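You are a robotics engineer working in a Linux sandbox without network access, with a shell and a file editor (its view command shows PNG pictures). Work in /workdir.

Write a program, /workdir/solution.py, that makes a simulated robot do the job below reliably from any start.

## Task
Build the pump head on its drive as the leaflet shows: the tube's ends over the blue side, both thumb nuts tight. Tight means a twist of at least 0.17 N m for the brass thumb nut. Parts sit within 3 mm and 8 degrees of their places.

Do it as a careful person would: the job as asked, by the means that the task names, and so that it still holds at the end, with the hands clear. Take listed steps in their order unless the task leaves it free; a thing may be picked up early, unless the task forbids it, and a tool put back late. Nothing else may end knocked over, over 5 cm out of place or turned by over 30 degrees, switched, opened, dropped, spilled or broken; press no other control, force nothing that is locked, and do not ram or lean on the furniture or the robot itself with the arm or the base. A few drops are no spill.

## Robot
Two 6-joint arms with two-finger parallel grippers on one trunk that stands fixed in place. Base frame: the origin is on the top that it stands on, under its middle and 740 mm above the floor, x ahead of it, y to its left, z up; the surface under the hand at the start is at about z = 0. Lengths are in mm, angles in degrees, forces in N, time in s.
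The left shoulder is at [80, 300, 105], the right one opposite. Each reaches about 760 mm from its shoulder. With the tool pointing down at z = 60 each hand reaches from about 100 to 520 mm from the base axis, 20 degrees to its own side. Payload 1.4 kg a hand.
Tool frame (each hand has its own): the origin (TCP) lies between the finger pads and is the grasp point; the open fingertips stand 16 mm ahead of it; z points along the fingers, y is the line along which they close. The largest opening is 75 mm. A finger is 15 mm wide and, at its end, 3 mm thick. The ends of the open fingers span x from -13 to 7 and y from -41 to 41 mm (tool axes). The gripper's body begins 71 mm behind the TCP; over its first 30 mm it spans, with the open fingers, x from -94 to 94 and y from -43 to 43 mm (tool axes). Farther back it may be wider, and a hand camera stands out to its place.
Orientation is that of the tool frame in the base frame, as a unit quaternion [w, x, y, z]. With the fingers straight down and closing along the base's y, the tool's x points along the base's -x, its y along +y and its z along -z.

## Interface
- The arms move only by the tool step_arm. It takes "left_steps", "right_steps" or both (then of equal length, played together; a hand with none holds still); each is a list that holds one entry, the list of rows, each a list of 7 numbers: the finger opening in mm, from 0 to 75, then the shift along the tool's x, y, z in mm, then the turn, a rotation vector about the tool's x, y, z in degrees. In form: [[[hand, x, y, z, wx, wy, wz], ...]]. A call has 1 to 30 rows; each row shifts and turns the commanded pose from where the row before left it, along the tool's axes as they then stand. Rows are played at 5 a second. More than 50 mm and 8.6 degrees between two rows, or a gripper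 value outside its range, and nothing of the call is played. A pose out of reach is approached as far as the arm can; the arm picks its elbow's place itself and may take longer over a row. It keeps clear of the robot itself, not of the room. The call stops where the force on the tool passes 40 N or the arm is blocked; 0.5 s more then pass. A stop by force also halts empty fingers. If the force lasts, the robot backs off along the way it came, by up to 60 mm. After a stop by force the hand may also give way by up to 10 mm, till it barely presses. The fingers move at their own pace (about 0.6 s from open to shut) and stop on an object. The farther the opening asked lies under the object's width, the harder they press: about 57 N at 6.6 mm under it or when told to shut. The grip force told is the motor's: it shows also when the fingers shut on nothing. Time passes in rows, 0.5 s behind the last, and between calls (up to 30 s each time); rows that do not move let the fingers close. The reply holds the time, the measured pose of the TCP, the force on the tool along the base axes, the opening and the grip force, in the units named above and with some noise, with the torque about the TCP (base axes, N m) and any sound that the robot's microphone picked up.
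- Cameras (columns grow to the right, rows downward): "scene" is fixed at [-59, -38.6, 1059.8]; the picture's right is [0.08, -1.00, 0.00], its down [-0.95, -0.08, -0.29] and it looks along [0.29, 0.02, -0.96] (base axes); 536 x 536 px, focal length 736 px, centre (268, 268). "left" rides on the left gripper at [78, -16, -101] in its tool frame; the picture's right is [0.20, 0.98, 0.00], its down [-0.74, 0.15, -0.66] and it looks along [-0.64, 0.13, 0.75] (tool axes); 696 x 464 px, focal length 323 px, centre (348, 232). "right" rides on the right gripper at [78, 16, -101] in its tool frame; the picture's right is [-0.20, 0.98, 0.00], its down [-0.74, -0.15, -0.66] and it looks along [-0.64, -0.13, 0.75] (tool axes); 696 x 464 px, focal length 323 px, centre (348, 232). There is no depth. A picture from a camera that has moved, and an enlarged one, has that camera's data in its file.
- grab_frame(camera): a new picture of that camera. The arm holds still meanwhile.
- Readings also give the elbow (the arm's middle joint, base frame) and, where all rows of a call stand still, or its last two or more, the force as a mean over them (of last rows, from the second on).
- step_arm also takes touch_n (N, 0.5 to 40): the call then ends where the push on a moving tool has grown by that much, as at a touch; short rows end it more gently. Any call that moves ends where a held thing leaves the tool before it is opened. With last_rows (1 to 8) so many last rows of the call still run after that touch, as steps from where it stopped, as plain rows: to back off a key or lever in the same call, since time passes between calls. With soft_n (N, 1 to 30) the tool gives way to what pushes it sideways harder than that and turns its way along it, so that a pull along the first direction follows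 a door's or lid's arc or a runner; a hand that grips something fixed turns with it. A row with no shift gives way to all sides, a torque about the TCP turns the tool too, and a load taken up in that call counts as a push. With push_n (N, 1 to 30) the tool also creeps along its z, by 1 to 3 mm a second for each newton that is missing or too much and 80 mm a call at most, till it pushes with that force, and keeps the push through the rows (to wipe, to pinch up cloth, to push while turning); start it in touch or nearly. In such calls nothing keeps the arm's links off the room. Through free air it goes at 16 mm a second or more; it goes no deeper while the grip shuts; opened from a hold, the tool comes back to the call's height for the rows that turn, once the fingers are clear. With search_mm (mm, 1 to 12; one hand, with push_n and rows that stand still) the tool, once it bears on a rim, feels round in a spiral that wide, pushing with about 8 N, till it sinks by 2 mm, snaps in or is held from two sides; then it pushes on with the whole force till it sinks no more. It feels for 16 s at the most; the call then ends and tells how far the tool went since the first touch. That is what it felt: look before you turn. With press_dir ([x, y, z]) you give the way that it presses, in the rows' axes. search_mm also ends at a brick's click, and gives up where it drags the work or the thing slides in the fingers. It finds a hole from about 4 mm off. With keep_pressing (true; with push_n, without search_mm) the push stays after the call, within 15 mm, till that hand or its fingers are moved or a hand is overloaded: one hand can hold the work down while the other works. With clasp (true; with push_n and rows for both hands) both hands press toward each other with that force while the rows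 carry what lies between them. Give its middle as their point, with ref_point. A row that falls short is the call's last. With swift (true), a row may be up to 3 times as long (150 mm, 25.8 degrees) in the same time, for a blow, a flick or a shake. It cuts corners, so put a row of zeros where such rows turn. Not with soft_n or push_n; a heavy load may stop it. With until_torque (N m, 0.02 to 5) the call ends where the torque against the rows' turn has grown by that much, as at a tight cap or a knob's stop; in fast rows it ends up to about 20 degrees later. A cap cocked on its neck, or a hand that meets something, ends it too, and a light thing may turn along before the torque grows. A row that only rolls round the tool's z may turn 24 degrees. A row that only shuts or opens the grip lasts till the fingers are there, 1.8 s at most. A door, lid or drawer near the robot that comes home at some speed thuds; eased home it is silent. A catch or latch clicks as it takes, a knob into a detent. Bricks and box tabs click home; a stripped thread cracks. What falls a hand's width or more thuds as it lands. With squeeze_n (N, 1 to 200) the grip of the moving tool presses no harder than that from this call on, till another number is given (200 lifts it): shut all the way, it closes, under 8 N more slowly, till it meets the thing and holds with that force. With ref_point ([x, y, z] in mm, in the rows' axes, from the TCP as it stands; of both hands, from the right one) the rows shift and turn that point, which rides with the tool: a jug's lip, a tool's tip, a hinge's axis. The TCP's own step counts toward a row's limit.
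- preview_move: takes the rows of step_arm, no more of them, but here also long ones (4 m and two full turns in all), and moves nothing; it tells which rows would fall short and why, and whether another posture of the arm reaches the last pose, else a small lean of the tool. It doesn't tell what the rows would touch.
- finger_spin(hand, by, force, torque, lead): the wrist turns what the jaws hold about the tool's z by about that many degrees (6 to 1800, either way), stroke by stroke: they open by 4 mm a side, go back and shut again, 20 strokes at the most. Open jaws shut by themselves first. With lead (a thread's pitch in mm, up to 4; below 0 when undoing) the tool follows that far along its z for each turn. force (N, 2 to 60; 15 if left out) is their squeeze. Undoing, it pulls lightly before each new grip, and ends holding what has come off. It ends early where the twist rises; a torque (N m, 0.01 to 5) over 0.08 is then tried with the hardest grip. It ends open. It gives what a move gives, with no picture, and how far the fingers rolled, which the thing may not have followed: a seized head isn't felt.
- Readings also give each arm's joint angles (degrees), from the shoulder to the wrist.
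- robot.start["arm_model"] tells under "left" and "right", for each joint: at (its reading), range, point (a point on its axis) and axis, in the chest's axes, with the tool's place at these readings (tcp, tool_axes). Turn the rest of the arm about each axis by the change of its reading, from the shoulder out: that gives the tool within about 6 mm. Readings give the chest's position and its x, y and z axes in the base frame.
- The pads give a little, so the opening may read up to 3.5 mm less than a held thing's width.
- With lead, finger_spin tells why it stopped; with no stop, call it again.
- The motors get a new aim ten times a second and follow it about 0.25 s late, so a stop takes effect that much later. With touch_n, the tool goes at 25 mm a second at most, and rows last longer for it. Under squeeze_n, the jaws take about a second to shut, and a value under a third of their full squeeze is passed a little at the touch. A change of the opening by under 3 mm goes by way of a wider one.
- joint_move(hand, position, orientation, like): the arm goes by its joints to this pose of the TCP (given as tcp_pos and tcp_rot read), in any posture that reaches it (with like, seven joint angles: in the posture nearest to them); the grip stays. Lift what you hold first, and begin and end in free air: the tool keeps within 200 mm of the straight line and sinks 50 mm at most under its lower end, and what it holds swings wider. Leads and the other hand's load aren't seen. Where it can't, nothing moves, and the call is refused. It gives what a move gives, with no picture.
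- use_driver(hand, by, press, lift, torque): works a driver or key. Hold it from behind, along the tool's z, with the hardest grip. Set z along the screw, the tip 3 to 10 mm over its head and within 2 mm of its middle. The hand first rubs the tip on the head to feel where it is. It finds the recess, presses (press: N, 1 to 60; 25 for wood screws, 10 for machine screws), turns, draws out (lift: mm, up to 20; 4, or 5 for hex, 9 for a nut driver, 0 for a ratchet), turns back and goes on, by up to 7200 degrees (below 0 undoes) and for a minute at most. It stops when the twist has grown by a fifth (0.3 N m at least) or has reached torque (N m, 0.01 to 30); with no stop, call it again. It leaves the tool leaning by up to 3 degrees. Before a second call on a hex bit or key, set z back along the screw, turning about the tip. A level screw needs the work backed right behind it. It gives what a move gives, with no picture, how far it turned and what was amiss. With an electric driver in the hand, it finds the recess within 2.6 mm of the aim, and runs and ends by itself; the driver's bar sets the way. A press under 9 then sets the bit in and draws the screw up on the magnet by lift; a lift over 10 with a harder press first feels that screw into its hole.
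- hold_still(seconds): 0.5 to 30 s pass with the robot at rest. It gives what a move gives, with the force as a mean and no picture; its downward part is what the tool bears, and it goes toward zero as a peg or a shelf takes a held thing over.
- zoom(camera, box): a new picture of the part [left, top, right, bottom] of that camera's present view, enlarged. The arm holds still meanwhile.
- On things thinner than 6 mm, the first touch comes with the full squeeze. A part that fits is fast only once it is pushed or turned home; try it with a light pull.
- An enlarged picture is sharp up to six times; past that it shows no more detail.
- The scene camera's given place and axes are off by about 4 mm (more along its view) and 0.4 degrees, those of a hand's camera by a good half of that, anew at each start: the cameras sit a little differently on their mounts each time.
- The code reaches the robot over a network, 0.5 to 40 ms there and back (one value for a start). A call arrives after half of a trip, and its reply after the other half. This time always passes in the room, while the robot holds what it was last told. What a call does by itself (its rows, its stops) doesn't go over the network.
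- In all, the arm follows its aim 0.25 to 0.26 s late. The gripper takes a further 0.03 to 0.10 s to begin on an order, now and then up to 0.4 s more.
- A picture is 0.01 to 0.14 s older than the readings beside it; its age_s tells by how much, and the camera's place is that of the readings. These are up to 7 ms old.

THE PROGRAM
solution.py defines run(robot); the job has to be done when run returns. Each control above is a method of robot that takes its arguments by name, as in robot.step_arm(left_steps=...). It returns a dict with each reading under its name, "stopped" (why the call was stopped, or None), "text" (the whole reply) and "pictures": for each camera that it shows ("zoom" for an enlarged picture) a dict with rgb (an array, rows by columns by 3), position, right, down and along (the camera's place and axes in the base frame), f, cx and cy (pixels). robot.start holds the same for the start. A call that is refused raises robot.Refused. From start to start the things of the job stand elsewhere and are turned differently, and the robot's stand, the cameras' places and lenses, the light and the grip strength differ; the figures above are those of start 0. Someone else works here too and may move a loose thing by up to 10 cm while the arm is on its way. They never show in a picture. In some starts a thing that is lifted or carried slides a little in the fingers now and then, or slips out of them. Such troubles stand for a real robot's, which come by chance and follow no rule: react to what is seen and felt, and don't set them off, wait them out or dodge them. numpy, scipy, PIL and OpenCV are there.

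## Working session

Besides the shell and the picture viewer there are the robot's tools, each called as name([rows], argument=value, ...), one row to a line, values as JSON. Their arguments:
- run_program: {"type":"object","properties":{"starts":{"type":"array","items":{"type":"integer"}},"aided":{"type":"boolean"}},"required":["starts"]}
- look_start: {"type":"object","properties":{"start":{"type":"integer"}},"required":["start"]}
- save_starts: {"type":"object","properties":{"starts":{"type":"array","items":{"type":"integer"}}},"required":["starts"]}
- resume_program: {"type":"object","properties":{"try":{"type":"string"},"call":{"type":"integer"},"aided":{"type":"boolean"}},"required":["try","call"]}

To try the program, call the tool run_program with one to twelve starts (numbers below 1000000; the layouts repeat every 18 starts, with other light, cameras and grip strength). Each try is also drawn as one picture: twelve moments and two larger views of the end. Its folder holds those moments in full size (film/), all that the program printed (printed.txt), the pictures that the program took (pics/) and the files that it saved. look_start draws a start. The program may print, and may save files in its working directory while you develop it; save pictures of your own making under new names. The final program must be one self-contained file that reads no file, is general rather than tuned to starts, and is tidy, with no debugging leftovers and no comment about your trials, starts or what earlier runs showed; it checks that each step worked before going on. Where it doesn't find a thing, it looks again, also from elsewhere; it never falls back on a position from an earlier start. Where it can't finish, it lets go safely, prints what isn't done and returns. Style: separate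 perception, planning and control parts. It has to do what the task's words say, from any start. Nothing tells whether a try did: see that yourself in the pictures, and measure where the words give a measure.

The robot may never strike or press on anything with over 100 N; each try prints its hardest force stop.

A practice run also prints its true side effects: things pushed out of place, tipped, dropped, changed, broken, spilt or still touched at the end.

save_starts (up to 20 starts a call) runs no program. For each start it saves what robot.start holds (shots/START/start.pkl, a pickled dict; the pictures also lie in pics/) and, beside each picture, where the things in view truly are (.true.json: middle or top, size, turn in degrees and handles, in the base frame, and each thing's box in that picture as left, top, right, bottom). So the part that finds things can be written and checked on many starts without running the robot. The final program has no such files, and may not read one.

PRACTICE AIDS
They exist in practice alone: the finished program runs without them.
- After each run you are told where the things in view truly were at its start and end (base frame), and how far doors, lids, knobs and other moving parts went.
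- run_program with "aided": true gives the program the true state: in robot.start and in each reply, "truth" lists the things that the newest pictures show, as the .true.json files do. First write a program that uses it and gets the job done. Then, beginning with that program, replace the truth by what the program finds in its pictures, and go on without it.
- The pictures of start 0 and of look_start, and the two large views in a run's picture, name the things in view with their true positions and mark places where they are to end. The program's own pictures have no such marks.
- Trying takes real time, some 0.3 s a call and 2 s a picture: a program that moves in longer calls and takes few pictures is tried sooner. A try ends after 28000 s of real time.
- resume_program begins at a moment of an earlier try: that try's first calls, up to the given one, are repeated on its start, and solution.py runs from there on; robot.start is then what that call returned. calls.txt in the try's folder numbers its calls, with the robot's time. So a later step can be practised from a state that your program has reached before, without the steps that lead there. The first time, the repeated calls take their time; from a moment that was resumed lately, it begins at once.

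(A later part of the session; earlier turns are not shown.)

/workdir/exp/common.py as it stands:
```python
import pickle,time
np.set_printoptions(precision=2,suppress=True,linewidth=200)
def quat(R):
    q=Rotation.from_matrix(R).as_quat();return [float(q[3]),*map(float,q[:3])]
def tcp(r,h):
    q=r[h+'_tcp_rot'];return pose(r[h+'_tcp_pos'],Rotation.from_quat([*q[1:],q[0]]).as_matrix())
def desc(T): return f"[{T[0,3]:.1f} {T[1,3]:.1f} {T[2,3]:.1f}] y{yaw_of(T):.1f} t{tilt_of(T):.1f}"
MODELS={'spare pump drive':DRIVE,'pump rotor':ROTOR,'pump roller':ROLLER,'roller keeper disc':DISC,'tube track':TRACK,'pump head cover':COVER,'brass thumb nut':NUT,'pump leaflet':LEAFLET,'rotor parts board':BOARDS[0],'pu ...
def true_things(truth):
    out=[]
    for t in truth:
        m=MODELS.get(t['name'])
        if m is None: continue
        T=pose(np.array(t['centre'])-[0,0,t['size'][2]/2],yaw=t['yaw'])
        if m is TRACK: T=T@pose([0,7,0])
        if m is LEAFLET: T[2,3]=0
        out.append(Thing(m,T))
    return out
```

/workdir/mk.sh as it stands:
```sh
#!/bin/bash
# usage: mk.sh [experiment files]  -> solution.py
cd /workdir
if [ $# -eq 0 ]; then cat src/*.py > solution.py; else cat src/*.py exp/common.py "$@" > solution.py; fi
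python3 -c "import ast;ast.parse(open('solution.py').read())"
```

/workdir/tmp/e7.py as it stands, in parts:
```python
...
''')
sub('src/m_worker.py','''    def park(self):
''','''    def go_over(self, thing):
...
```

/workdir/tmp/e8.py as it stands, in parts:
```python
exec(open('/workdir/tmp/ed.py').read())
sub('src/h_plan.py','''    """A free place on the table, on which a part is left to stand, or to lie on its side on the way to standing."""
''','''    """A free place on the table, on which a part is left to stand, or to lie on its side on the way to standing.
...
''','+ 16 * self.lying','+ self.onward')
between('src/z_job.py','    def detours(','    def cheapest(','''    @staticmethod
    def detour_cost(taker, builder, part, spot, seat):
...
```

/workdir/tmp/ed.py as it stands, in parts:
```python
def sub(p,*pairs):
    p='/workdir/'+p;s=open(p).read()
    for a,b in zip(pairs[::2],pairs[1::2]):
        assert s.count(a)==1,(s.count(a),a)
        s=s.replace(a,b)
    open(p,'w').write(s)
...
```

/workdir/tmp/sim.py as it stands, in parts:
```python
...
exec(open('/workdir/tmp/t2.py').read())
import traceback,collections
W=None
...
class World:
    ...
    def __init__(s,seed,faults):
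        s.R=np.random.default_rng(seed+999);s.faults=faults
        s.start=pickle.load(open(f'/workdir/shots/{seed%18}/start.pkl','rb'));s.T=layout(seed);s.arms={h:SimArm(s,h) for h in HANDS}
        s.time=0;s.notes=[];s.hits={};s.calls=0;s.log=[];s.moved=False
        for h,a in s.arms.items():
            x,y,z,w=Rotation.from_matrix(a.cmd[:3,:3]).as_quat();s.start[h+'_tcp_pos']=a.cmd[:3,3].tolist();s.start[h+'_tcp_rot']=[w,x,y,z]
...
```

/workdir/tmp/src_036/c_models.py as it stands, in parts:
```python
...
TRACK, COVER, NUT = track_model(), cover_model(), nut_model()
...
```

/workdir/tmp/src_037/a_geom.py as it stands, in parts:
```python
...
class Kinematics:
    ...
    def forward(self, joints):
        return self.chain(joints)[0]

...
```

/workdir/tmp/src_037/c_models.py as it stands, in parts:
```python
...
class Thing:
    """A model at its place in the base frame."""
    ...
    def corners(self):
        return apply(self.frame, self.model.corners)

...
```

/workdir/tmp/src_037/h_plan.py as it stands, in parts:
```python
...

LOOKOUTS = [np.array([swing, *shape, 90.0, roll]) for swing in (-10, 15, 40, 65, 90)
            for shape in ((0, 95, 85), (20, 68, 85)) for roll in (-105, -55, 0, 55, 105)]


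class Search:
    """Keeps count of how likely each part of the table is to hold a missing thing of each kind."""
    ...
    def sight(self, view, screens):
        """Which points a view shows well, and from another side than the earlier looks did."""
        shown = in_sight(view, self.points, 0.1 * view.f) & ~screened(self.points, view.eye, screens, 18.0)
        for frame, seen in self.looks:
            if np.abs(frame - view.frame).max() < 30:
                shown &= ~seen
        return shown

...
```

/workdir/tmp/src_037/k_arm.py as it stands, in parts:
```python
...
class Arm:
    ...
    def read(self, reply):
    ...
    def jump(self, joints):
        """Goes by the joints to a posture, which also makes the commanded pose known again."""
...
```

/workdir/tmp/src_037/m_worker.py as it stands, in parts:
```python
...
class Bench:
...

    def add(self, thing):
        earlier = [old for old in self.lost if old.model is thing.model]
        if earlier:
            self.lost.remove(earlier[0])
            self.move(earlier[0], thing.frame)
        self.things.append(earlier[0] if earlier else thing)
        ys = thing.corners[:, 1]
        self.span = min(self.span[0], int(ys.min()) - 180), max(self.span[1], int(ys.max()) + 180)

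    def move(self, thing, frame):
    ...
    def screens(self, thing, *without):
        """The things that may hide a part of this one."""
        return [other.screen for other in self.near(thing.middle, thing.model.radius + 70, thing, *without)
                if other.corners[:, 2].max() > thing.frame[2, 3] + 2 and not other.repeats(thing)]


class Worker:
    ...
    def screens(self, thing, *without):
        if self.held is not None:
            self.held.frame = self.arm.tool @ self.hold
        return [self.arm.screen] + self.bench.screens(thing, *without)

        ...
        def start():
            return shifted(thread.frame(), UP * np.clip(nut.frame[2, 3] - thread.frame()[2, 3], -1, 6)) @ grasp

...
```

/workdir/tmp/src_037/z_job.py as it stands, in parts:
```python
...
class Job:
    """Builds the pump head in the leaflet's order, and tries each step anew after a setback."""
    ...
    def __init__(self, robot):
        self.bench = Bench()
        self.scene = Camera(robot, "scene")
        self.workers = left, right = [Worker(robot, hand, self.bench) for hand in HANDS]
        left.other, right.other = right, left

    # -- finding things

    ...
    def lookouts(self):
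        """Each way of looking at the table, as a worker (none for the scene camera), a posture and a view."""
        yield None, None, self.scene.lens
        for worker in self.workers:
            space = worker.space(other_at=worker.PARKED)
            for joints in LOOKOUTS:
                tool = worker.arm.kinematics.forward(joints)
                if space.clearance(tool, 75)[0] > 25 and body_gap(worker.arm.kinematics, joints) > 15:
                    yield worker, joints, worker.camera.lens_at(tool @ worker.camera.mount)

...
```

View /workdir/runs/037_start112/scan12.jpg

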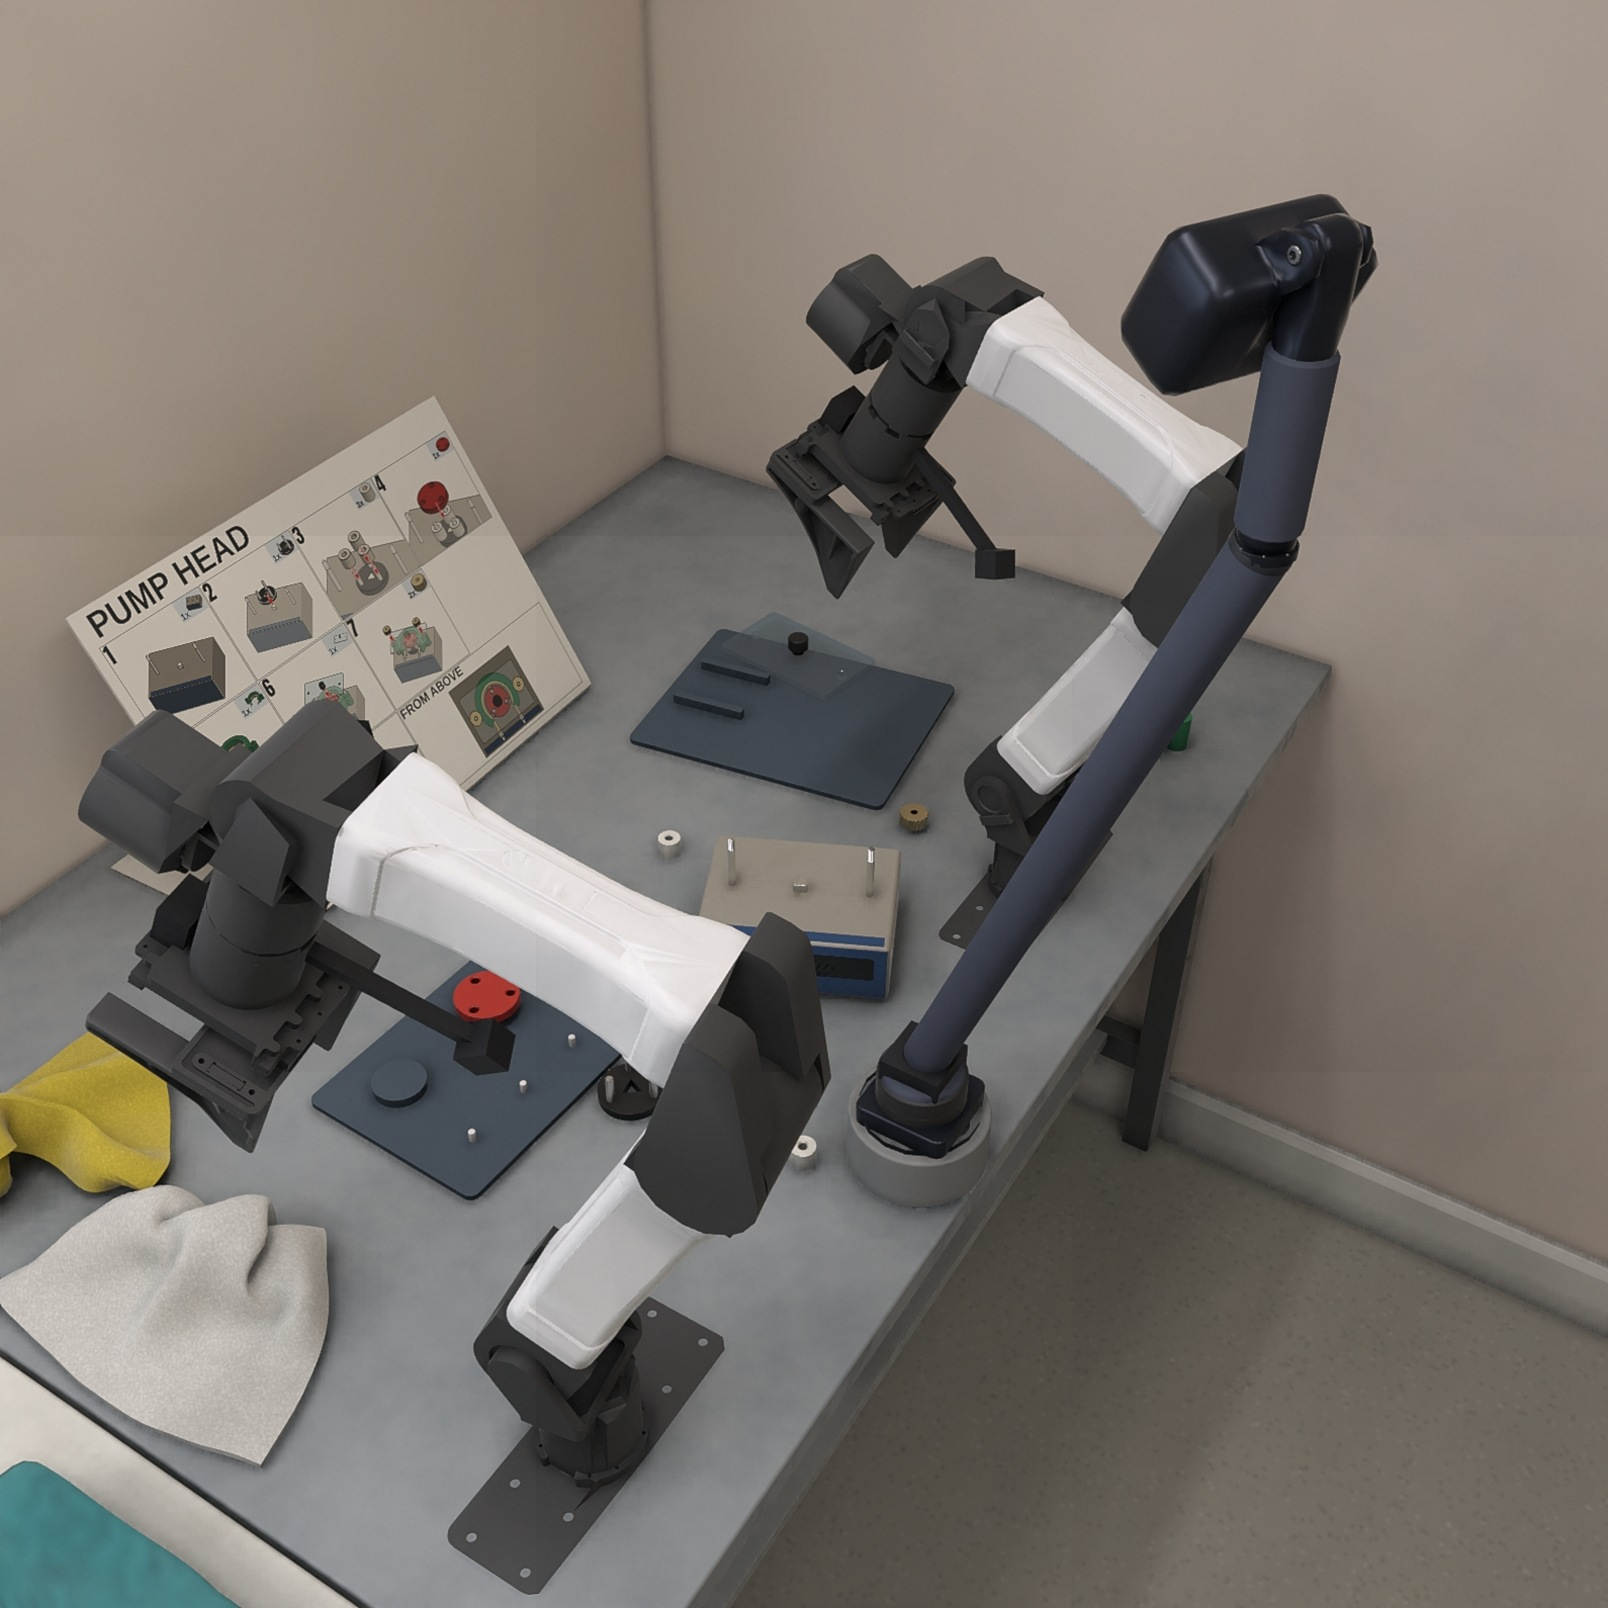

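```bash
cd /workdir; grep -n "def in_sight" -A12 src/*.py; cat > tmp/d4.py <<'E'
import sys,os;A=sys.argv[1:];sys.argv=['x']
exec(open('/workdir/tmp/sim.py').read())
def cover(n,LK,hide=()):
    global LOOKOUTS
    LOOKOUTS=LK
    W=World(n,0);J=Job(W)
    for w in J.workers: w.arm.jump(w.PARKED)
    for t in W.T:
        if t.model not in hide: J.bench.add(Thing(t.model,t.frame))
    S=Search([TRACK]);c=np.zeros(len(S.points),int);L=list(J.lookouts())
    for w,q,v in L:
        if w is None: continue
        c+=S.sight(v,J.screens(w,q)+J.bench.tall)
    return J,W,S,c,L
if __name__=='x' and A:
    k=Job(World(0,0)).workers[1].arm.kinematics
    print(k.limits)
    for shape in ((0,95,85),(20,68,85),(-28,100,82),(-25,110,85),(-10,90,85),(-28,100,60),(-28,100,110)):
        f=k.forward(np.array([0,*shape,90,0.]));print(shape,f[:3,3].round(),f[:3,2].round(2))
    LK=eval(A[1])
    J,W,S,c,L=cover(int(A[0]),LK,(TRACK,));print(J.bench.span,len(L),len(LK)*2)
    g=c.reshape(-1,28)
    for row,y in zip(g[::2],range(-560,561,40)): print(f'{y:5d}',' '.join(f'{x:2d}' for x in row))
E
export OMP_NUM_THREADS=1 OPENBLAS_NUM_THREADS=1
python3 tmp/d4.py 4 "[np.array([swing, *shape, 90.0, roll]) for swing in (-60,-35,-10, 15, 40, 65, 90) for shape in ((0, 95, 85), (20, 68, 85)) for roll in (-110, -55, 0, 55, 110)]"
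```

```text
src/e_find.py:31:def in_sight(view, points, border=2.0):
src/e_find.py-32-    """Which points a view shows steeply enough to tell where they are."""
src/e_find.py-33-    rays = points - view.eye
src/e_find.py-34-    return view.contains(view.project(points), border) & ((rays ** 2).sum(-1) * math.radians(view.doubt) < -45 * rays[..., 2])
src/e_find.py-35-
src/e_find.py-36-
src/e_find.py-37-def commonest(colours):
src/e_find.py-38-    """The commonest among logarithmic colours that are neither dark nor far from grey."""
src/e_find.py-39-    tints = colours - colours.mean(1, keepdims=True)
src/e_find.py-40-    light = colours.mean(1) > np.percentile(colours.mean(1), 80) - 0.5
src/e_find.py-41-    centre = np.zeros(3)
src/e_find.py-42-    for width in (0.06, 0.04, 0.03, 0.02):
src/e_find.py-43-        weights = light * np.exp(-(((tints - centre) / width) ** 2).sum(1) / 2) + 1e-12
[[-148.  173.]
 [ -88.  118.]
 [   2.  175.]
 [ -88.   88.]
 [   2.  178.]
 [-118.  118.]]
(0, 95, 85) [ 285. -300.  167.] [ 0.  0. -1.]
(20, 68, 85) [ 399. -300.  178.] [ 0.12  0.   -0.99]
(-28, 100, 82) [ 236. -300.  236.] [ 0.44  0.   -0.9 ]
(-25, 110, 85) [ 205. -300.  181.] [ 0.17  0.   -0.98]
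(-10, 90, 85) [ 285. -300.  223.] [ 0.26  0.   -0.97]
(-28, 100, 60) [ 319. -300.  277.] [ 0.74  0.   -0.67]
(-28, 100, 110) [ 118. -300.  232.] [-0.03  0.   -1.  ]
(-700, 440) 90 140
 -560  1  1  2  1  2  3  2  5  4  6  5  5  5  4  5  4  5  7  8  9  8  8  6  6  6  3  3  3
 -520  1  1  1  2  2  1  4  7  6  6  8  9  8  8  9  5  4  6  6  8 10  9  6  6  4  4  5  4
 -480  1  1  1  1  2  2  3  2  5  7  6  9 13 12 11  6  5  7  9  6  6  6  5  5  5  5  5  4
 -440  2  2  3  3  4  5  4  5  5  4  5  8  9 10 12 11  9 10  7  8  6  8 10  5  6  6  5  3
 -400  1  0  0  0  0  0  0  6  5  5  6  8  9  9 12 14 13 11  9  8  7  8  7  9  9  9  7  5
 -360  0  0  0  0  0  0  0  4  6  6  8  9 10  8 12 13 13 15  8  7  8  8  8  9 11  9  7  6
 -320  1  0  0  0  0  0  0  0  7  7 10 13 13 13 13 13 12 13 12 11  8  8  6  7  5  5  6  4
 -280  2  0  0  0  0  0  0  0  7  7 10 11  9  7 10 13 15 14 12 12  8  8  7  9  6  7  6  7
 -240  2  0  0  0  0  0  0  3  0  5  5  9  8 10 10 12 14 14  8  5  6  9  7 11 11 11  9  7
 -200  1  0  0  0  0  0  0  0  0  0  0  0  0  4  8 11 12 13 12  9 11 10 11 13 13 13 10  8
 -160  3  3  6  5  2  0  0  0  0  0  0  0  0  0  0  0  8 12 10  9  8  9  9  9 11 10  8  0
 -120  1  2  6  6  2  0  0  0  0  0  0  0  0  0  0  7  8  4  5  9 13 13 10  8  8  7  6  0
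  -80  2  1  1  4  3  6  7  0  0  0  0  0  0  0 10 12 13 11 10 10 14 14  9 10  7  7  7  0
  -40  0  0  0  0  6  5  9  9 11 10  7  6  0  0  9 14 11 10 11 14 14 14 12 10  5  3  3  0
    0  0  0  0  0  0  4  8 12 10 10 11 10 10 13 16 16 14  8  8 12 12 14 12  6  6  4  4  0
   40  0  0  0  0  6  5  9 10 12 14 12 11 12 14 17 14 11 10 10 14 14 14 12 10  5  3  3  0
   80  1  1  1  4  3  6  9 10 13 13 12 13 18 18 18 14 14 11 11 10 16 14  9  9  7  7  7  0
  120  1  2  5  8  8  5  9 10 10 10 14 16 16 15 15 13 11  6  5  8 11 13  9  8  7  7  6  4
  160  3  4  6  6  8  7  7  8  6 10 10 11 13 15 16 17 13 12  9  8  8  9  9  9 10  9  7  6
  200  1  0  0  0  0  0  0  5  5  8 10  8  5 11 13 13 12 11  9  7 10 10 11 13 12 12 10  7
  240  2  0  0  0  0  0  0  2  3  5  7  9  6  7  8  9 11 11  6  5  5  7  6  8  9  9  7  6
  280  2  0  0  0  0  0  0  0  5  6  7  6  5  5  7  9  9  9  7  6  5  5  3  5  3  5  5  5
  320  1  0  0  0  0  0  0  0  5  5  7  7  6  6  8  7  7  6  4  3  3  3  3  3  2  2  1  2
  360  0  0  0  0  0  0  0  1  3  3  4  4  5  4  6  4  4  5  1  1  3  3  3  3  3  3  2  2
  400  0  0  0  0  0  0  0  1  1  1  2  3  3  2  4  4  3  1  1  1  0  1  1  1  2  2  1  1
  440  0  0  0  0  0  0  0  1  1  1  1  2  2  1  3  2  1  1  1  1  1  0  1  1  1  1  1  1
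  480  0  0  0  0  0  0  0  1  1  1  0  0  1  0  1  0  1  1  1  1  1  1  1  0  0  1  1  1
  520  0  0  0  0  0  0  0  1  1  0  0  0  0  0  1  0  0  0  0  0  1  1  1  1  0  0  0  0
  560  0  0  0  0  0  0  0  0  0  0  0  0  0  0  0  0  0  0  0  0  0  0  0  1  1  0  0  0
```

```bash
cd /workdir; export OMP_NUM_THREADS=1 OPENBLAS_NUM_THREADS=1
python3 tmp/d4.py 4 "[np.array([swing, *shape, 90.0, roll]) for swing in (-60,-35,-10, 15, 40, 65, 90) for shape in ((-25,110,85),(0, 95, 85), (20, 68, 85)) for roll in (-112, -55, 0, 55, 112)]" | tail -31; python3 tmp/d4.py 7 "[np.array([swing, *shape, 90.0, roll]) for swing in (-60,-35,-10, 15, 40, 65, 90) for shape in ((-25,110,85),(0, 95, 85), (20, 68, 85)) for roll in (-112, -55, 0, 55, 112)]" | tail -31
```

```text
(-28, 100, 110) [ 118. -300.  232.] [-0.03  0.   -1.  ]
(-700, 440) 146 210
 -560  2  2  3  2  3  6  5  8  8  9  8 10 10  6  8  5  6  9 11 14 12 11  9  8  9  6  6  5
 -520  2  2  2  4  4  3  8 11 12 11 14 16 13 13 10  9  8 12 10 11 13 12  8  9  7  7  9  7
 -480  2  2  2  3  4  6  8  8 11 15 15 17 22 20 15 11 10 12 14  9  8  8  8  9  9  8  8  6
 -440  3  3  4  4  6  8  6  9 11 11 13 17 19 18 17 19 14 15 10  8  7 10 12  7  8  8  6  4
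 -400  2  1  0  0  0  0  0 10  9 10 14 18 18 19 20 24 22 17 15 13 13 14 14 14 13 12  9  7
 -360  0  1  0  0  0  0  0 10 13 14 14 17 17 18 20 23 19 21 13 13 13 12 11 12 13 11  9  8
 -320  0  0  0  0  0  0  0  0  9 16 17 19 21 23 24 22 19 20 17 15 11 10  7  9  7  8  9  7
 -280  3  0  0  0  0  0  0  0 11 15 20 20 22 19 23 22 23 23 18 16 11 10  9 11  8 10 10 10
 -240  7  1  0  0  0  0  0  7  0 10 14 15 17 21 24 22 21 19 13 10 14 15 13 16 17 14  9  8
 -200  8  1  0  0  0  0  0  0  0  0  0  0  0  9 15 19 18 18 17 13 16 13 14 16 17 16 14 10
 -160  6  7 11 10  8  5  0  0  0  0  0  0  0  0  0  0  8 15 13 10 11 11 11 11 13 12 10  0
 -120  5  8 11 11  7  0  0  0  0  0  0  0  0  0  0  9  9  8 11 14 17 18 16 13 10 10  9  0
  -80  4  4  4 10  8 11 12  0  0  0  0  0  0  0 12 15 17 17 18 18 24 20 14 14 11 10 10  0
  -40  0  0  0  0 11 13 18 19 14 13 10  8  0  0 13 17 15 14 17 19 19 19 18 14  8  5  4  0
    0  0  0  0  0  0 10 17 20 17 15 18 18 19 21 21 20 18 14 14 16 16 18 16 10  6  6  6  0
   40  0  0  0  0 11 13 18 20 18 19 19 17 17 20 25 19 15 16 17 20 20 19 18 15  7  5  4  0
   80  3  4  4 10 10 14 20 20 20 21 19 21 25 24 25 19 20 19 19 18 26 21 14 14 11 10 11  0
  120  5  8 10 13 16 14 18 20 20 21 24 25 26 26 25 22 15 13 11 15 16 18 14 12 10 10  9  7
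  160  6  8 12 14 14 16 15 17 18 19 23 25 28 25 26 25 20 15 12 10 11 13 11 11 12 11  9  9
  200  9  1  0  0  0  0  0 11 13 18 18 19 17 24 25 23 18 16 14 12 15 13 14 16 16 15 13  9
  240  7  1  0  0  0  0  0  7 11 13 13 15 13 17 21 17 16 17 10  9 12 13 11 12 14 13  9  7
  280  4  0  0  0  0  0  0  0  9 11 14 11 13 14 17 17 16 16 12  8  6  6  5  7  4  7  8  7
  320  0  0  0  0  0  0  0  0  8 10  9 11 11 13 16 14 11 10  8  7  5  5  4  4  3  4  3  4
  360  0  0  0  0  0  0  0  3  7  7  6  8  8  8 11  9  7  7  4  5  7  7  5  5  5  5  3  3
  400  0  0  0  0  0  0  0  2  2  1  5  5  6  5  6  6  6  4  3  3  3  4  4  4  4  4  3  2
  440  0  0  0  0  0  1  0  1  1  2  2  3  4  2  3  4  3  3  3  1  1  1  2  2  3  2  1  1
  480  0  0  0  1  0  0  0  2  2  2  1  1  3  1  2  1  2  2  2  2  1  1  2  1  1  2  2  1
  520  0  0  0  0  0  0  0  2  2  1  1  1  1  1  1  1  1  1  1  1  2  2  1  2  1  1  1  0
  560  0  0  0  0  0  0  0  0  0  1  1  1  1  1  1  0  0  0  1  1  1  1  1  1  2  1  1  0
(-28, 100, 110) [ 118. -300.  232.] [-0.03  0.   -1.  ]
(-440, 692) 146 210
 -560  0  0  0  0  0  0  0  1  1  1  1  1  1  1  1  0  0  0  1  1  1  1  1  2  2  2  1  0
 -520  0  0  0  0  0  0  0  2  2  1  1  1  1  1  1  1  1  1  1  1  2  2  1  2  2  1  1  0
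 -480  0  0  0  0  0  0  0  1  2  2  1  1  3  3  2  2  2  2  2  2  2  1  2  1  1  2  2  1
 -440  0  0  0  0  0  1  0  1  1  2  2  4  4  3  3  4  4  3  3  1  1  2  2  2  3  2  1  1
 -400  0  0  0  0  0  0  0  2  2  2  5  7  6  5  7  6  6  3  4  3  4  5  4  5  4  4  4  2
 -360  0  0  0  0  0  0  0  3  7  7  7  8  8  9 11 10  8  8  5  5  7  7  5  5  5  5  3  4
 -320  1  0  0  0  0  0  0  0  9 11 10 14 11 13 16 15 12 12  9  8  5  5  4  4  4  4  4  4
 -280  5  0  0  0  0  0  0  0  9 13 14 12 15 16 17 17 17 17 12  9  6  7  6  7  5  7  8  8
 -240  7  1  0  0  0  0  0  7 12 14 16 15 14 18 22 18 17 17 11 10 13 13 11 13 14 12  9  8
 -200  9  1  0  0  0  0  0 12 13 18 20 21 19 25 25 23 19 17 15 13 15 13 14 16 17 15 13  9
 -160  6  7 12 14 14 17 16 19 19 20 24 26 28 24 27 26 21 17 13 12 12 15 11 11 12 11 10 10
 -120  5  8 11 13 17 15 19 20 22 23 25 25 27 28 25 21 16 13 11 17 17 18 14 13 13 10  9  8
  -80  3  4  4 11 11 14 20 20 21 23 19 23 27 28 25 20 20 20 21 22 26 22 15 14 12 10 12 10
  -40  0  0  0  0 11 13 18 20 19 22 19 18 18 22 27 21 15 16 19 21 20 21 18 16 11  5  4  0
    0  0  0  0  0  0 14 16 21 17 16 22 18 20 26 24 23 20 14 14 16 16 20 16 14  6  8  6  0
   40  0  0  0  0 11 13 18 20 19 20 19 18 19 22 27 22 15 15 18 18 19 19 17 15 11  5  5  0
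   80  4  4  4 10 12 14 21 20 20 21 19 24 27 26 23 17 15  0  0  6 14 17 12 14 12 10 12  0
  120  6  9 11 13 17 15 19 20 21 23 24 26 25 21  0  0  0  0  0  0  0  9 11 12 12 10  9  0
  160  6  7 12 14 14 17 16 21 22 22 26 25 17  0  0  0  0  0  0  0  0  0  4  6 10 10 10  0
  200  9  1  0  0  0  0  0 17 18 23 23 26 20 19  0  0  0  0  0  0  0  0  0  2  9 12 12  0
  240  7  1  0  0  0  0  0 13 19 22 25 25 20 22 19  0  0  0  0  0  0  0  4  6 10 13  9  0
  280  5  0  0  0  0  0  0  0 14 20 22 21 22 22 23 20 16  0  0 10  6  9 10 10  7  8 11  0
  320  1  0  0  0  0  0  0  0 11 16 18 23 21 23 28 24 18 18 16 14 10 10 10  9 10  9  9  8
  360  0  1  0  0  0  0  0 10 13 13 15 17 17 20 22 24 21 21 14 13 13 15 11 12 13 12 10  9
  400  2  1  0  0  0  0  0 11 10 11 15 19 20 20 21 24 23 18 18 14 14 15 16 15 13 12 11  7
  440  2  3  4  4  7  8  7 10 11 11 13 19 20 19 17 21 16 15 12 10 10 11 12  8 10  8  8  5
  480  2  2  2  3  4  6  8  8 12 15 16 17 22 23 17 13 11 12 14  9  9  8  8  9  9 12  8  7
  520  2  2  4  4  4  7  9 12 12 11 14 17 14 14 11 10  8 12 11 11 13 12  9  9  8  7 10  7
  560  2  2  3  2  3  6  5  9 10  9  9 10 10  9  8  6  6  9 12 14 12 11  9  8  9  7  6  5
```

```bash
cd /workdir; export OMP_NUM_THREADS=1 OPENBLAS_NUM_THREADS=1; cat tmp/ed.py; python3 - <<'E'
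exec(open('tmp/ed.py').read())
sub('src/h_plan.py','''LOOKOUTS = [np.array([swing, *shape, 90.0, roll]) for swing in (-10, 15, 40, 65, 90)
            for shape in ((0, 95, 85), (20, 68, 85)) for roll in (-105, -55, 0, 55, 105)]
''','''LOOKOUTS = np.array([(swing, *shape, 90.0, roll)
                     for shape, swings in (((-25, 110, 85), range(-60, 41, 25)), ((0, 95, 85), range(-35, 91, 25)),
                                           ((20, 68, 85), range(-10, 91, 25)))
                     for swing in swings for roll in (-110, -55, 0, 55, 110)])
''')
sub('src/z_job.py','''        left.other, right.other = right, left
''','''        left.other, right.other = right, left
        self.dice = np.random.default_rng(0)
''','''        """Each way of looking at the table, as a worker (none for the scene camera), a posture and a view."""
''','''        """Ways of looking at the table, never twice the same, as a worker (none for the scene camera), a posture and a view."""
''','''            for joints in LOOKOUTS:
''','''            for joints in LOOKOUTS + self.dice.uniform(-1, 1, LOOKOUTS.shape) * [8, 0, 0, 0, 0, 4]:
''')
sub('src/m_worker.py','''    def add(self, thing):
        earlier''','''    def add(self, thing):
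        """Takes note of a thing. There is room for a hand beside what was laid out, but less beside what has strayed."""
        earlier''','''        ys = thing.corners[:, 1]
        self.span = min(self.span[0], int(ys.min()) - 180), max(self.span[1], int(ys.max()) + 180)
''','''        ys, room = thing.corners[:, 1], 60 if earlier else 180
        self.span = min(self.span[0], int(ys.min()) - room), max(self.span[1], int(ys.max()) + room)
''')
E
./mk.sh; cat tmp/sv.py | head -30; sed -n 80,200p tmp/sim.py
```

```text
def sub(p,*pairs):
    p='/workdir/'+p;s=open(p).read()
    for a,b in zip(pairs[::2],pairs[1::2]):
        assert s.count(a)==1,(s.count(a),a)
        s=s.replace(a,b)
    open(p,'w').write(s)
def between(p,a,b,new):
    p='/workdir/'+p;s=open(p).read();i=s.index(a);j=s.index(b,i) if b else len(s)
    open(p,'w').write(s[:i]+new+s[j:])
exec(open('/workdir/tmp/dev.py').read())
def level(rgb,n):
    rgb=rgb.astype(np.float32)+.5;h,w=rgb.shape[0]//n,rgb.shape[1]//n;A=[];b=[]
    for i in range(n):
        for j in range(n):
            if j+1<n: r=np.zeros(n*n);r[i*n+j]=1;r[i*n+j+1]=-1;A.append(r);b.append(np.median(np.log(rgb[i*h:i*h+h,j*w+w+1].sum(-1)/rgb[i*h:i*h+h,j*w+w-2].sum(-1))))
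            if i+1<n: r=np.zeros(n*n);r[i*n+j]=1;r[i*n+n+j]=-1;A.append(r);b.append(np.median(np.log(rgb[i*h+h+1,j*w:j*w+w].sum(-1)/rgb[i*h+h-2,j*w:j*w+w].sum(-1))))
    g=np.exp(np.linalg.lstsq(np.array(A),np.array(b),rcond=None)[0])
    for i in range(n):
        for j in range(n): rgb[i*h:i*h+h,j*w:j*w+w]*=g[i*n+j]
    return rgb
def survey(s):
    d=pickle.load(open(glob.glob(f'/workdir/runs/01[89]_start{s}/survey.pkl')[0],'rb'))
    views={}
    for x in d['shots']:
        rgb=cv2.imdecode(np.frombuffer(x['jpg'],np.uint8),1)
        if '018_' in glob.glob(f'/workdir/runs/01[89]_start{s}')[0]: rgb=level(rgb,3 if x['name']=='scene' else 2)
        v=View(dict(rgb=rgb,f=x['f'],cx=x['centre'][0],cy=x['centre'][1]),x['balance'],x['frame']);v.joints=x['joints'];views[x['name']]=v
    return views,d
def im8(v,k=1.0): return cv2.resize(np.clip(v.rgb,0,255).astype(np.uint8),None,fx=k,fy=k,interpolation=cv2.INTER_AREA)
            if seat.model is t.model and np.hypot(*p[:2,3])<4 and p[2,3]<seat.entry and not fall:
                yaw=yaw_of(p);per=t.model.period
                if per>20 and abs(wrap(yaw,per))>5: continue
                z=0 if t.model is not NUT else getattr(t,'z',5)
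                t.frame=seat.frame(yaw-wrap(yaw,per) if per>20 else yaw)@pose(UP*z);t.mounted=True
                if t.model is NUT: t.z=z
                return
        t.mounted=False;place=t.middle*[1,1,0];lying=t.model in (ROLLER,NUT) and (s.R.random()<0.4 if fall else 42<tilt_of(t.frame)<138)
        over=t.model is NUT and not lying and (s.R.random()<0.6 if fall else tilt_of(t.frame)>90)
        drive=[d for d in s.T if d.model is DRIVE][0];ondrive=fall and t.model in (ROLLER,NUT,ROTOR,DISC) and (drive.distance(place+UP*20)<0 or s.R.random()<0.25)
        if ondrive and drive.distance(place+UP*20)>0: place=drive.middle*[1,1,0]
        for i in range(400):
            f=pose(place+(s.R.normal(size=3)*[1,1,0]*(i*0.6+15*fall)),yaw=yaw_of(t.frame) if tilt_of(t.frame)<45 else s.R.uniform(0,360))
            if lying: f=f@pose([-t.model.height/2,0,t.model.radius],rot([0,90,0]))
            if lying and not fall: f=laid(t.model,place+s.R.normal(size=3)*[1,1,0]*i*0.6,np.degrees(np.arctan2(t.frame[1,2],t.frame[0,2])))
            if over: f=f@pose(UP*15,rot([180,0,0]))
            for z in (DECK+.3,DECK+39.3)[:1+any(c.model is COVER and c.mounted for c in s.T)] if ondrive and i<300 else (0,6.2):
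                if z>20 and (drive.distance(apply(f,UP*t.model.height/2)*[1,1,0]+UP*20)>-6 or z>70 and not any(c.model is COVER and c.distance(f[:3,3]*[1,1,0]+UP*(z-2.5))<0 for c in s.T)): continue
                p=apply(shifted(f,UP*z),t.model.cloud)
                if all(o is t or o.model.solid.distance(apply(inv(o.frame),p)).min()>0.1 for o in s.T) and min(x.distance(p).min() for x in (MAST,ARM_BASES))>0:
                    t.frame=shifted(f,UP*z)
                    if i>3 and not fall: s.note('put',t.model.name,'on something')
                    return
    def step_arm(s,left_steps=None,right_steps=None,until_torque=None,squeeze_n=None):
        a=s.last=s.arms['left' if left_steps else 'right'];rows=(left_steps or right_steps)[0]
        for r in rows:
            if np.linalg.norm(r[1:4])>50 or np.linalg.norm(r[4:])>8.6 or not 0<=r[0]<=75: raise s.Refused(f'bad row {r}')
        for r in rows:
            s.time+=0.2;before=a.tool
            a.cmd=a.cmd@pose(r[1:4],rot(r[4:]));q=a.k.inverse(a.cmd);q[5]=a.q[5]+wrap(q[5]-a.q[5])
            if np.isnan(q).any() or (q<a.k.limits[:,0]-.5).any() or (q>a.k.limits[:,1]+.5).any(): s.note('short',s.where(),q.round())
            else:
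                a.q=np.clip(a.q,q-Arm.FRICTION,q+Arm.FRICTION)
                if body_gap(a.k,q)<-6: s.hits['held back',s.where()]=max(-body_gap(a.k,q),s.hits.get(('held back',s.where()),0))
            t=a.held
            if t is not None:
                if t.model is NUT and until_torque:
                    if not t.mounted: s.drop(t)
                    t.z-=4*abs(rotvec(a.tool@inv(before))[2])/360;t.frame[2,3]=DECK+39+max(t.z,-0.8)
                    if t.z<-0.8: t.tight=getattr(t,'tight',0) or squeeze_n or until_torque>0.2;return s.reply('torque')
                elif not (t.model is NUT and t.mounted): t.frame=a.tool@a.hold
                if r[0]>a.width: a.held=None;s.drop(t)
                elif not t.mounted and 'travel' in s.where() and s.R.random()<s.faults/25:
                    a.held=None;s.drop(t,True);s.note('SLIP',t.model.name,t.middle.round(),'tilt %.0f'%tilt_of(t.frame),'drive gap %.0f'%[d for d in s.T if d.model is DRIVE][0].distance(t.middle,99));a.width=0;return s.reply('the held thing left the tool')
            if a.held is None:
                if r[0]==0 and a.width>0:
                    a.width=0
                    for t in s.T:
                        if t.model in PARTS and t.model.solid.distance(apply(inv(t.frame)@a.tool,[[0,0,13],[0,0,8],[0,0,15]])).min()<(1 if t.model is not ROTOR else 3):
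                            a.held,a.width=t,GRIPS[t.model].width-1;t.mounted=t.mounted and t.model is NUT
                            if t.model is not TRACK and not t.mounted:
                                c=apply(inv(a.tool),t.middle);t.frame=shifted(t.frame,-a.tool[:3,1]*c[1])
                            a.hold=inv(a.tool)@t.frame
                    if a.held is None: s.note('empty grasp')
                elif r[0]>0: a.width=r[0]
            s.collide(a)
        if s.faults and not s.moved and s.R.random()<s.faults/60 and 'travel' in s.where():
            loose=[t for t in s.T if t.model in PARTS and not t.mounted and t is not a.held]
            if loose:
                t=loose[s.R.integers(len(loose))];s.moved=True;d=s.R.uniform(0,7);t.frame=shifted(t.frame,np.array([np.cos(d),np.sin(d),0])*s.R.uniform(40,100));n=len(s.notes);s.drop(t);del s.notes[n:];s.note('MOVED',t.model.name,t.middle.round())
        return s.reply()
    def joint_move(s,hand,position,orientation,like):
        a=s.arms[hand];q=np.delete(like,2)
        for a.q in np.linspace(a.q,q,8): s.collide(a)
        a.cmd=a.k.forward(q);s.time+=2;return s.reply()
    def true_cam(s,cam): return cam.lens.frame if cam.name=='scene' else s.arms[cam.name].tool@cam.mount
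    def seen(s,view,t):
        eye=view.true[:3,3];tv=copy.copy(view);tv.frame=view.true;p=apply(t.frame,t.model.cloud[::2])
        if t.model is COVER: p=np.vstack([p,apply(t.frame,KNOB.pieces[0])])
        scr=[(o.screen[0],o.frame,-1.0) for o in s.T if o is not t and o.model not in BOARDS and not (t.model is DRIVE and o.mounted)]+[(MAST,np.eye(4),0),(ARM_BASES,np.eye(4),0)]
        scr+=[(hand_solid(round(a.width)),a.tool,-1.0) if h==view.name else (arm_solid(a.t,a.q),np.eye(4),-15) for h,a in s.arms.items()]
        ok=tv.contains(tv.project(p),2)&((p-eye)@view.true[:3,2]>10)&~screened(p,eye,scr)
        return view.frame@inv(view.true)@t.frame,ok.mean()
def _view(cam,*a):
    v=cam.lens_at(cam.frame);v.true=W.true_cam(cam);v.name=cam.name;W.time+=0.3;return v
Camera.whole=Camera.enlarged=Camera.mosaic=_view
def _cal(s): s.mount_score=0.9;return True
HandCamera.calibrate=_cal
def stubfit(view,model,guesses,reach):
    m=DRIVE if model is DRIVE_WITH_TRACK else model;best=Fit(guesses[0],0.3,1)
    for t in W.T:
        if t.model is not m: continue
        f,share=W.seen(view,t)
        if m is NUT and f[:3,2]@guesses[0][:3,2]<-0.7: f=f@NUT_TURNED_OVER
        mid=apply(f,UP*m.height/2)
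        def off(g): return np.linalg.norm(np.cross(apply(g,UP*m.height/2)-mid,unit(mid-view.eye)))
        g=min(guesses,key=off)
        if off(g)<90 and (share<0.3 or off(g)>reach*1.15+1 and reach>20): W.log.append(f'   {m.name} off {off(g):.0f} reach {reach} share {share:.2f}')
        if off(g)>reach*1.15+1 or share<(0.12 if reach<12 or m is DRIVE and reach<20 else 0.3) or abs(tilt_of(g)-tilt_of(f))>35: continue
        if m.period<360: f=min((f@pose(yaw=y) for y in np.arange(0,360,m.period or 2)),key=lambda x:np.abs(x-g)[:3,:3].sum())
        if m is ROLLER and f[:3,2]@g[:3,2]<0: f=f@pose(UP*16,rot([180,0,0]))
        if m is ROLLER and tilt_of(f)>45: f=min((f@pose(yaw=y) for y in np.arange(0,360,2)),key=lambda x:x[2,0])
        if m.period>130 and min(np.linalg.norm(rotvec(inv(g)@f)) for g in guesses)>15: continue
        best=max(best,Fit(nudged(f,W.R.normal(size=6)*0.12,UP*0),0.9-off(g)/1000,share))
    return best
def refine(view,model,frame,spread,reach,screens=()): return stubfit(view,model,[frame],reach+2)
def match(view,model,guesses,reach,spread,screens=(),*a,**k): return stubfit(view,model,guesses,reach)
hunt=match
def examine(view,model,poses,reach,screens,askew=False): return stubfit(view,model,poses,reach)
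def brassy(*a): return True
def fit_loose(view,model,frame,screens):
    fit=fit_near(view,model,frame,LOOSE,4,screens)
    if model is NUT:
        t=min((t for t in W.T if t.model is NUT),key=lambda t:np.linalg.norm(W.seen(view,t)[0][:3,3]-frame[:3,3]))
        if W.seen(view,t)[0][:3,2]@fit.frame[:3,2]<0: fit.frame=fit.frame@NUT_TURNED_OVER
    return fit
def find_fallen(view,model,built,screens):
    W.time+=20
    return [Thing(model,f) for t in W.T if t.model is model and t.on_drive and not t.mounted for f,share in [W.seen(view,t)] if share>0.5][:1]
class TableMap:
    def __init__(s,*a): pass
    def clutter(s): return np.zeros((0,3))
def scan(view,known,screens,shunned=()):
    out=[];W.time+=20
    for t in W.T:
        f,share=W.seen(view,t)
        if t.model is not LEAFLET and (share<0.65 or not in_sight(view,apply(f,UP*10))) or W.R.random()<0.15*(t.model is not LEAFLET) or t.middle[2]>50 and t.model in PARTS: continue
        if t.model is LEAFLET: f=t.frame
        else:
            c=view.on_level(view.project(apply(f,UP*t.model.height/2)),t.middle[2]);f=shifted(t.frame,c-t.middle+W.R.normal(size=3)*[3,3,1])
        n=Thing(t.model,f@NUT_TURNED_OVER if t.model is NUT and tilt_of(f)>135 else f)
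```

save_starts(starts=[112])

```text
shots/112: start.pkl, pics/000_scene.true.json, pics/000_right.true.json, pics/000_left.true.json
```

```bash
cd /workdir; sed -n 200,260p tmp/sim.py
```

```text
        n=Thing(t.model,f@NUT_TURNED_OVER if t.model is NUT and tilt_of(f)>135 else f)
        if (any(k.model is LEAFLET for k in known) if t.model is LEAFLET else not missing(t.model,known+out)) or any(n.may_be(o,view) for o in [*known,*out,*shunned]): continue
        out.append(n)
    if W.R.random()<W.faults/2:
        m=(NUT,ROLLER)[W.R.integers(2)];n=Thing(m,pose([W.R.uniform(100,520),W.R.uniform(-500,500),0]))
        if missing(m,known+out) and in_sight(view,n.middle) and all(t.distance(n.middle)>20 for t in W.T): out.append(n);W.note('FALSE',m.name,n.middle.round())
    return out,[]
def logged(cls,name,fmt):
    f=getattr(cls,name)
    def g(s,*a,**k):
        W.log.append(f'{W.time:.0f} {s.arm.hand[0] if hasattr(s,"arm") else ""} {name} {fmt(s,*a)}')
        return f(s,*a,**k)
    setattr(cls,name,g)
logged(Worker,'pick',lambda s,p,seat:f'{p.model.name} {desc(p.frame)} -> {type(seat).__name__} {getattr(seat,'lying','')} {seat.frame()[:3,3].round()}')
logged(Worker,'travel',lambda s,q,*a:f'{s.arm.joints.round()} -> {q.round()} {s.arm.kinematics.forward(q)[:3,3].round()}')
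for n in ('enter','tighten','put_down','get_clear','meet_drive'): logged(Worker,n,lambda *a:'')
logged(Job,'search',lambda s,c,n:[m.name for m in c])
_post=Arm.posture
def _posture(s,tool):
    q=s.kinematics.inverse(tool)
    if s.kinematics.margin(q)<-2: W.log.append(f'   posture {q.round()} bias {s.kinematics.bias.round(1)} in '+'/'.join(f'{f.name}:{f.lineno}' for f in traceback.extract_stack()[-5:-1]))
    return _post(s,tool)
Arm.posture=_posture
def _sinit(s,msg):
    Exception.__init__(s,msg)
    if 'left the tool' not in msg and W.where()!='get_clear': W.note('!',msg,'@'+W.where())
Setback.__init__=_sinit
import os
if os.environ.get("NUTS"):
    _layout=layout
    def layout(seed):
        T=_layout(seed);R=np.random.default_rng(seed)
        for t in T:
            if t.model is NUT: t.frame=t.frame@pose(UP*15,rot([180,0,0]))
            if t.model is ROLLER and R.random()<0.3: t.frame=t.frame@pose([-8,0,9.5],rot([0,90,0]))
        return T
def one(a):
    global W,print
    seed,faults,verbose=a;W=World(seed,faults);t0=time.time();said=[];_p=print;print=said.append
    W.log.append(' '.join(f'{t.model.name}{t.middle.round()}' for t in W.T))
    try: Job(W).run()
    except Exception: said.append(traceback.format_exc()[-700:])
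    print=_p
    ok=all(t.mounted and (t.model is not NUT or getattr(t,'tight',0)) for t in W.T if t.model in PARTS) and not said
    c=collections.Counter(W.notes)
    open(f'/workdir/tmp/simlog/{seed}.txt','w').write('\n'.join(W.log)+'\n')
    return ('\n'.join(W.log)+'\n' if verbose else '')+f"{seed} {'ok' if ok else 'FAILED'} {W.time:.0f}s cpu {time.time()-t0:.0f} "+' | '.join(said)+' '+'; '.join(f'{k}'+(f' x{n}' if n>1 else '') for k,n in list(c.items())[:12])+' '+' '.join(f'[{k[0]} {k[1]} {d:.0f}]' for k,d in W.hits.items())
args=sys.argv[1:];verbose='-v' in args;faults=float(args[args.index('-f')+1]) if '-f' in args else 0
seeds=[int(a) for i,a in enumerate(args) if a.isdigit() and args[i-1:i]!=['-f']]
if seeds:
    import multiprocessing as mp,__main__;__main__.one=one;one.__module__='__main__';cv2.setNumThreads(1)
    with mp.get_context('fork').Pool(2) as p:
        for r in p.imap_unordered(one,[(s,faults,verbose) for s in seeds]): print(r,flush=True)
```

```bash
cd /workdir; export OMP_NUM_THREADS=1 OPENBLAS_NUM_THREADS=1
python3 - <<'E'
exec(open('tmp/ed.py').read())
sub('tmp/sim.py',"open(f'/workdir/shots/{seed%18}/start.pkl','rb')","open(f'/workdir/shots/{os.environ.get(\"CAM\",seed%18)}/start.pkl','rb')")
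sub('tmp/sim.py',"import traceback,collections","import traceback,collections,os")
E
time CAM=112 python3 tmp/sim.py 4 17 14 8 16 7; grep -n "search\|travel" tmp/simlog/4.txt | head -30
```

```text
17 ok 614s cpu 32   [cover-base pick/lift 9]
4 ok 624s cpu 44   
14 ok 600s cpu 43   
8 ok 567s cpu 52   
16 ok 611s cpu 24   
7 ok 627s cpu 28   
2:5  search ['leaflet', 'drive', 'rotor', 'roller', 'disc', 'track', 'cover', 'nut']
3:25 r travel [ -8. -28. 100.  82.  90.  -0.] -> [ 62.  20.  68.  85.  90. -59.] [260.   1. 180.]
4:50 r travel [ 62.  19.  69.  85.  90. -58.] -> [ -8. -28. 100.  82.  90.   0.] [ 235. -325.  236.]
5:54 l travel [ -8. -28. 100.  82.  90.   0.] -> [  35.  -25.  110.   85.   90. -114.] [252. 214. 192.]
6:79 l travel [  35.  -26.  109.   85.   90. -113.] -> [ 13. -25. 110.  85.  90.  -3.] [203. 270. 181.]
7:103 l travel [ 13. -26. 109.  85.  90.  -3.] -> [ 7. 20. 68. 85. 90.  2.] [396. 256. 178.]
8:146 l travel [ 7. 19. 69. 85. 90.  1.] -> [ -8. -28. 100.  82.  90.   0.] [235. 324. 236.]
9:148 r travel [ -8. -27.  99.  82.  90.  -0.] -> [-60. -25. 110.  85.  90.   2.] [ 134. -425.  181.]
11:170 r travel [-60. -26. 109.  85.  90.   1.] -> [ 52. -19. 105.  85.  90.   0.] [ 163. -167.  186.]
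13:174 r travel [ 52. -20. 106.  85.  90.   0.] -> [71. 39. 63. 77. 89.  2.] [190.  75.  72.]
15:185 r travel [66. 38. 72. 70. 89. 17.] -> [ 49.  -6. 105.  79.  89.  15.] [ 188. -135.  142.]
17:202 r travel [ 49.  -5. 111.  75.  89.  16.] -> [25. 17. 99. 63. 89. -4.] [ 337. -174.   57.]
19:213 r travel [ 25.  19. 100.  62.  89.  -4.] -> [ 51.  -8. 107.  80.  90.  27.] [ 170. -133.  144.]
40:232 r travel [ 51.  -7. 114.  74.  90.  27.] -> [ -8. -28. 100.  82.  90.   0.] [ 238. -327.  232.]
42:234 l travel [ -8. -27.  99.  82.  90.   0.] -> [74. 30. 53. 83. 90.  0.] [173. -85. 182.]
44:239 l travel [73. 29. 54. 83. 90.  0.] -> [17. 46. 47. 83. 90. -5.] [480. 182.  92.]
47:250 l travel [17. 49. 53. 80. 90. -5.] -> [ 67.  13. 108.  61.  90.   4.] [170.  45.  50.]
48:261 l travel [ 67.  14. 108.  61.  90.   4.] -> [ -8. -28. 100.  82.  90.   0.] [238. 327. 241.]
50:264 r travel [ -8. -27. 101.  82.  90.   0.] -> [72. 30. 80. 69. 89.  4.] [170.  45.  58.]
53:276 r travel [72. 32. 83. 67. 89.  3.] -> [ 35. -17. 114.  82.  89.  87.] [ 196. -151.  144.]
55:294 r travel [ 35. -15. 120.  76.  90.  86.] -> [77. 24. 78. 81. 81. 62.] [ 72.  51. 112.]
57:307 r travel [78. 28. 91. 67. 80. 62.] -> [ 57.   3.  97.  85.  92. -12.] [ 198. -119.  145.]
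59:325 r travel [ 57.   9. 100.  81.  91. -12.] -> [46. 49. 47. 83. 89. 69.] [345.  60.  63.]
61:336 r travel [46. 49. 52. 79. 89. 69.] -> [ 52.  -5. 105.  79.  89.  -1.] [ 188. -136.  141.]
65:352 r travel [ 53.  -2. 106.  79.  90.  -1.] -> [-97.  -3. 117.  64.  89.  17.] [  44. -518.   77.]
67:365 r travel [-98.  -2. 120.  63.  89.  17.] -> [ 48.  -3.  97.  84.  89. -26.] [ 225. -145.  165.]
69:387 r travel [ 48.  -1. 105.  77.  89. -26.] -> [-27.  34.  71.  74.  89.  -8.] [ 396. -478.   71.]
72:400 r travel [-27.  35.  76.  70.  90.  -8.] -> [ 46.  -7. 104.  82.  89.  32.] [ 188. -135.  150.]
74:417 r travel [ 46.  -6. 105.  82.  89.  32.] -> [ 42.  26.  87.  67.  89. -14.] [322. -77.  59.]
76:429 r travel [ 37.  30.  86.  65.  89. -18.] -> [ 51.   4.  95.  80.  90. -27.] [ 237. -112.  145.]
real	2m4.886s
user	3m35.952s
sys	0m6.183s
```

```bash
cd /workdir; cp -r src tmp/src_038; ./mk.sh exp/trace.py exp/full.py; cat exp/full.py
```

```text
def run(robot):
    import traceback
    try: Job(Spy(robot)).run()
    except Exception: shout(traceback.format_exc()[-900:])
    dump()
```

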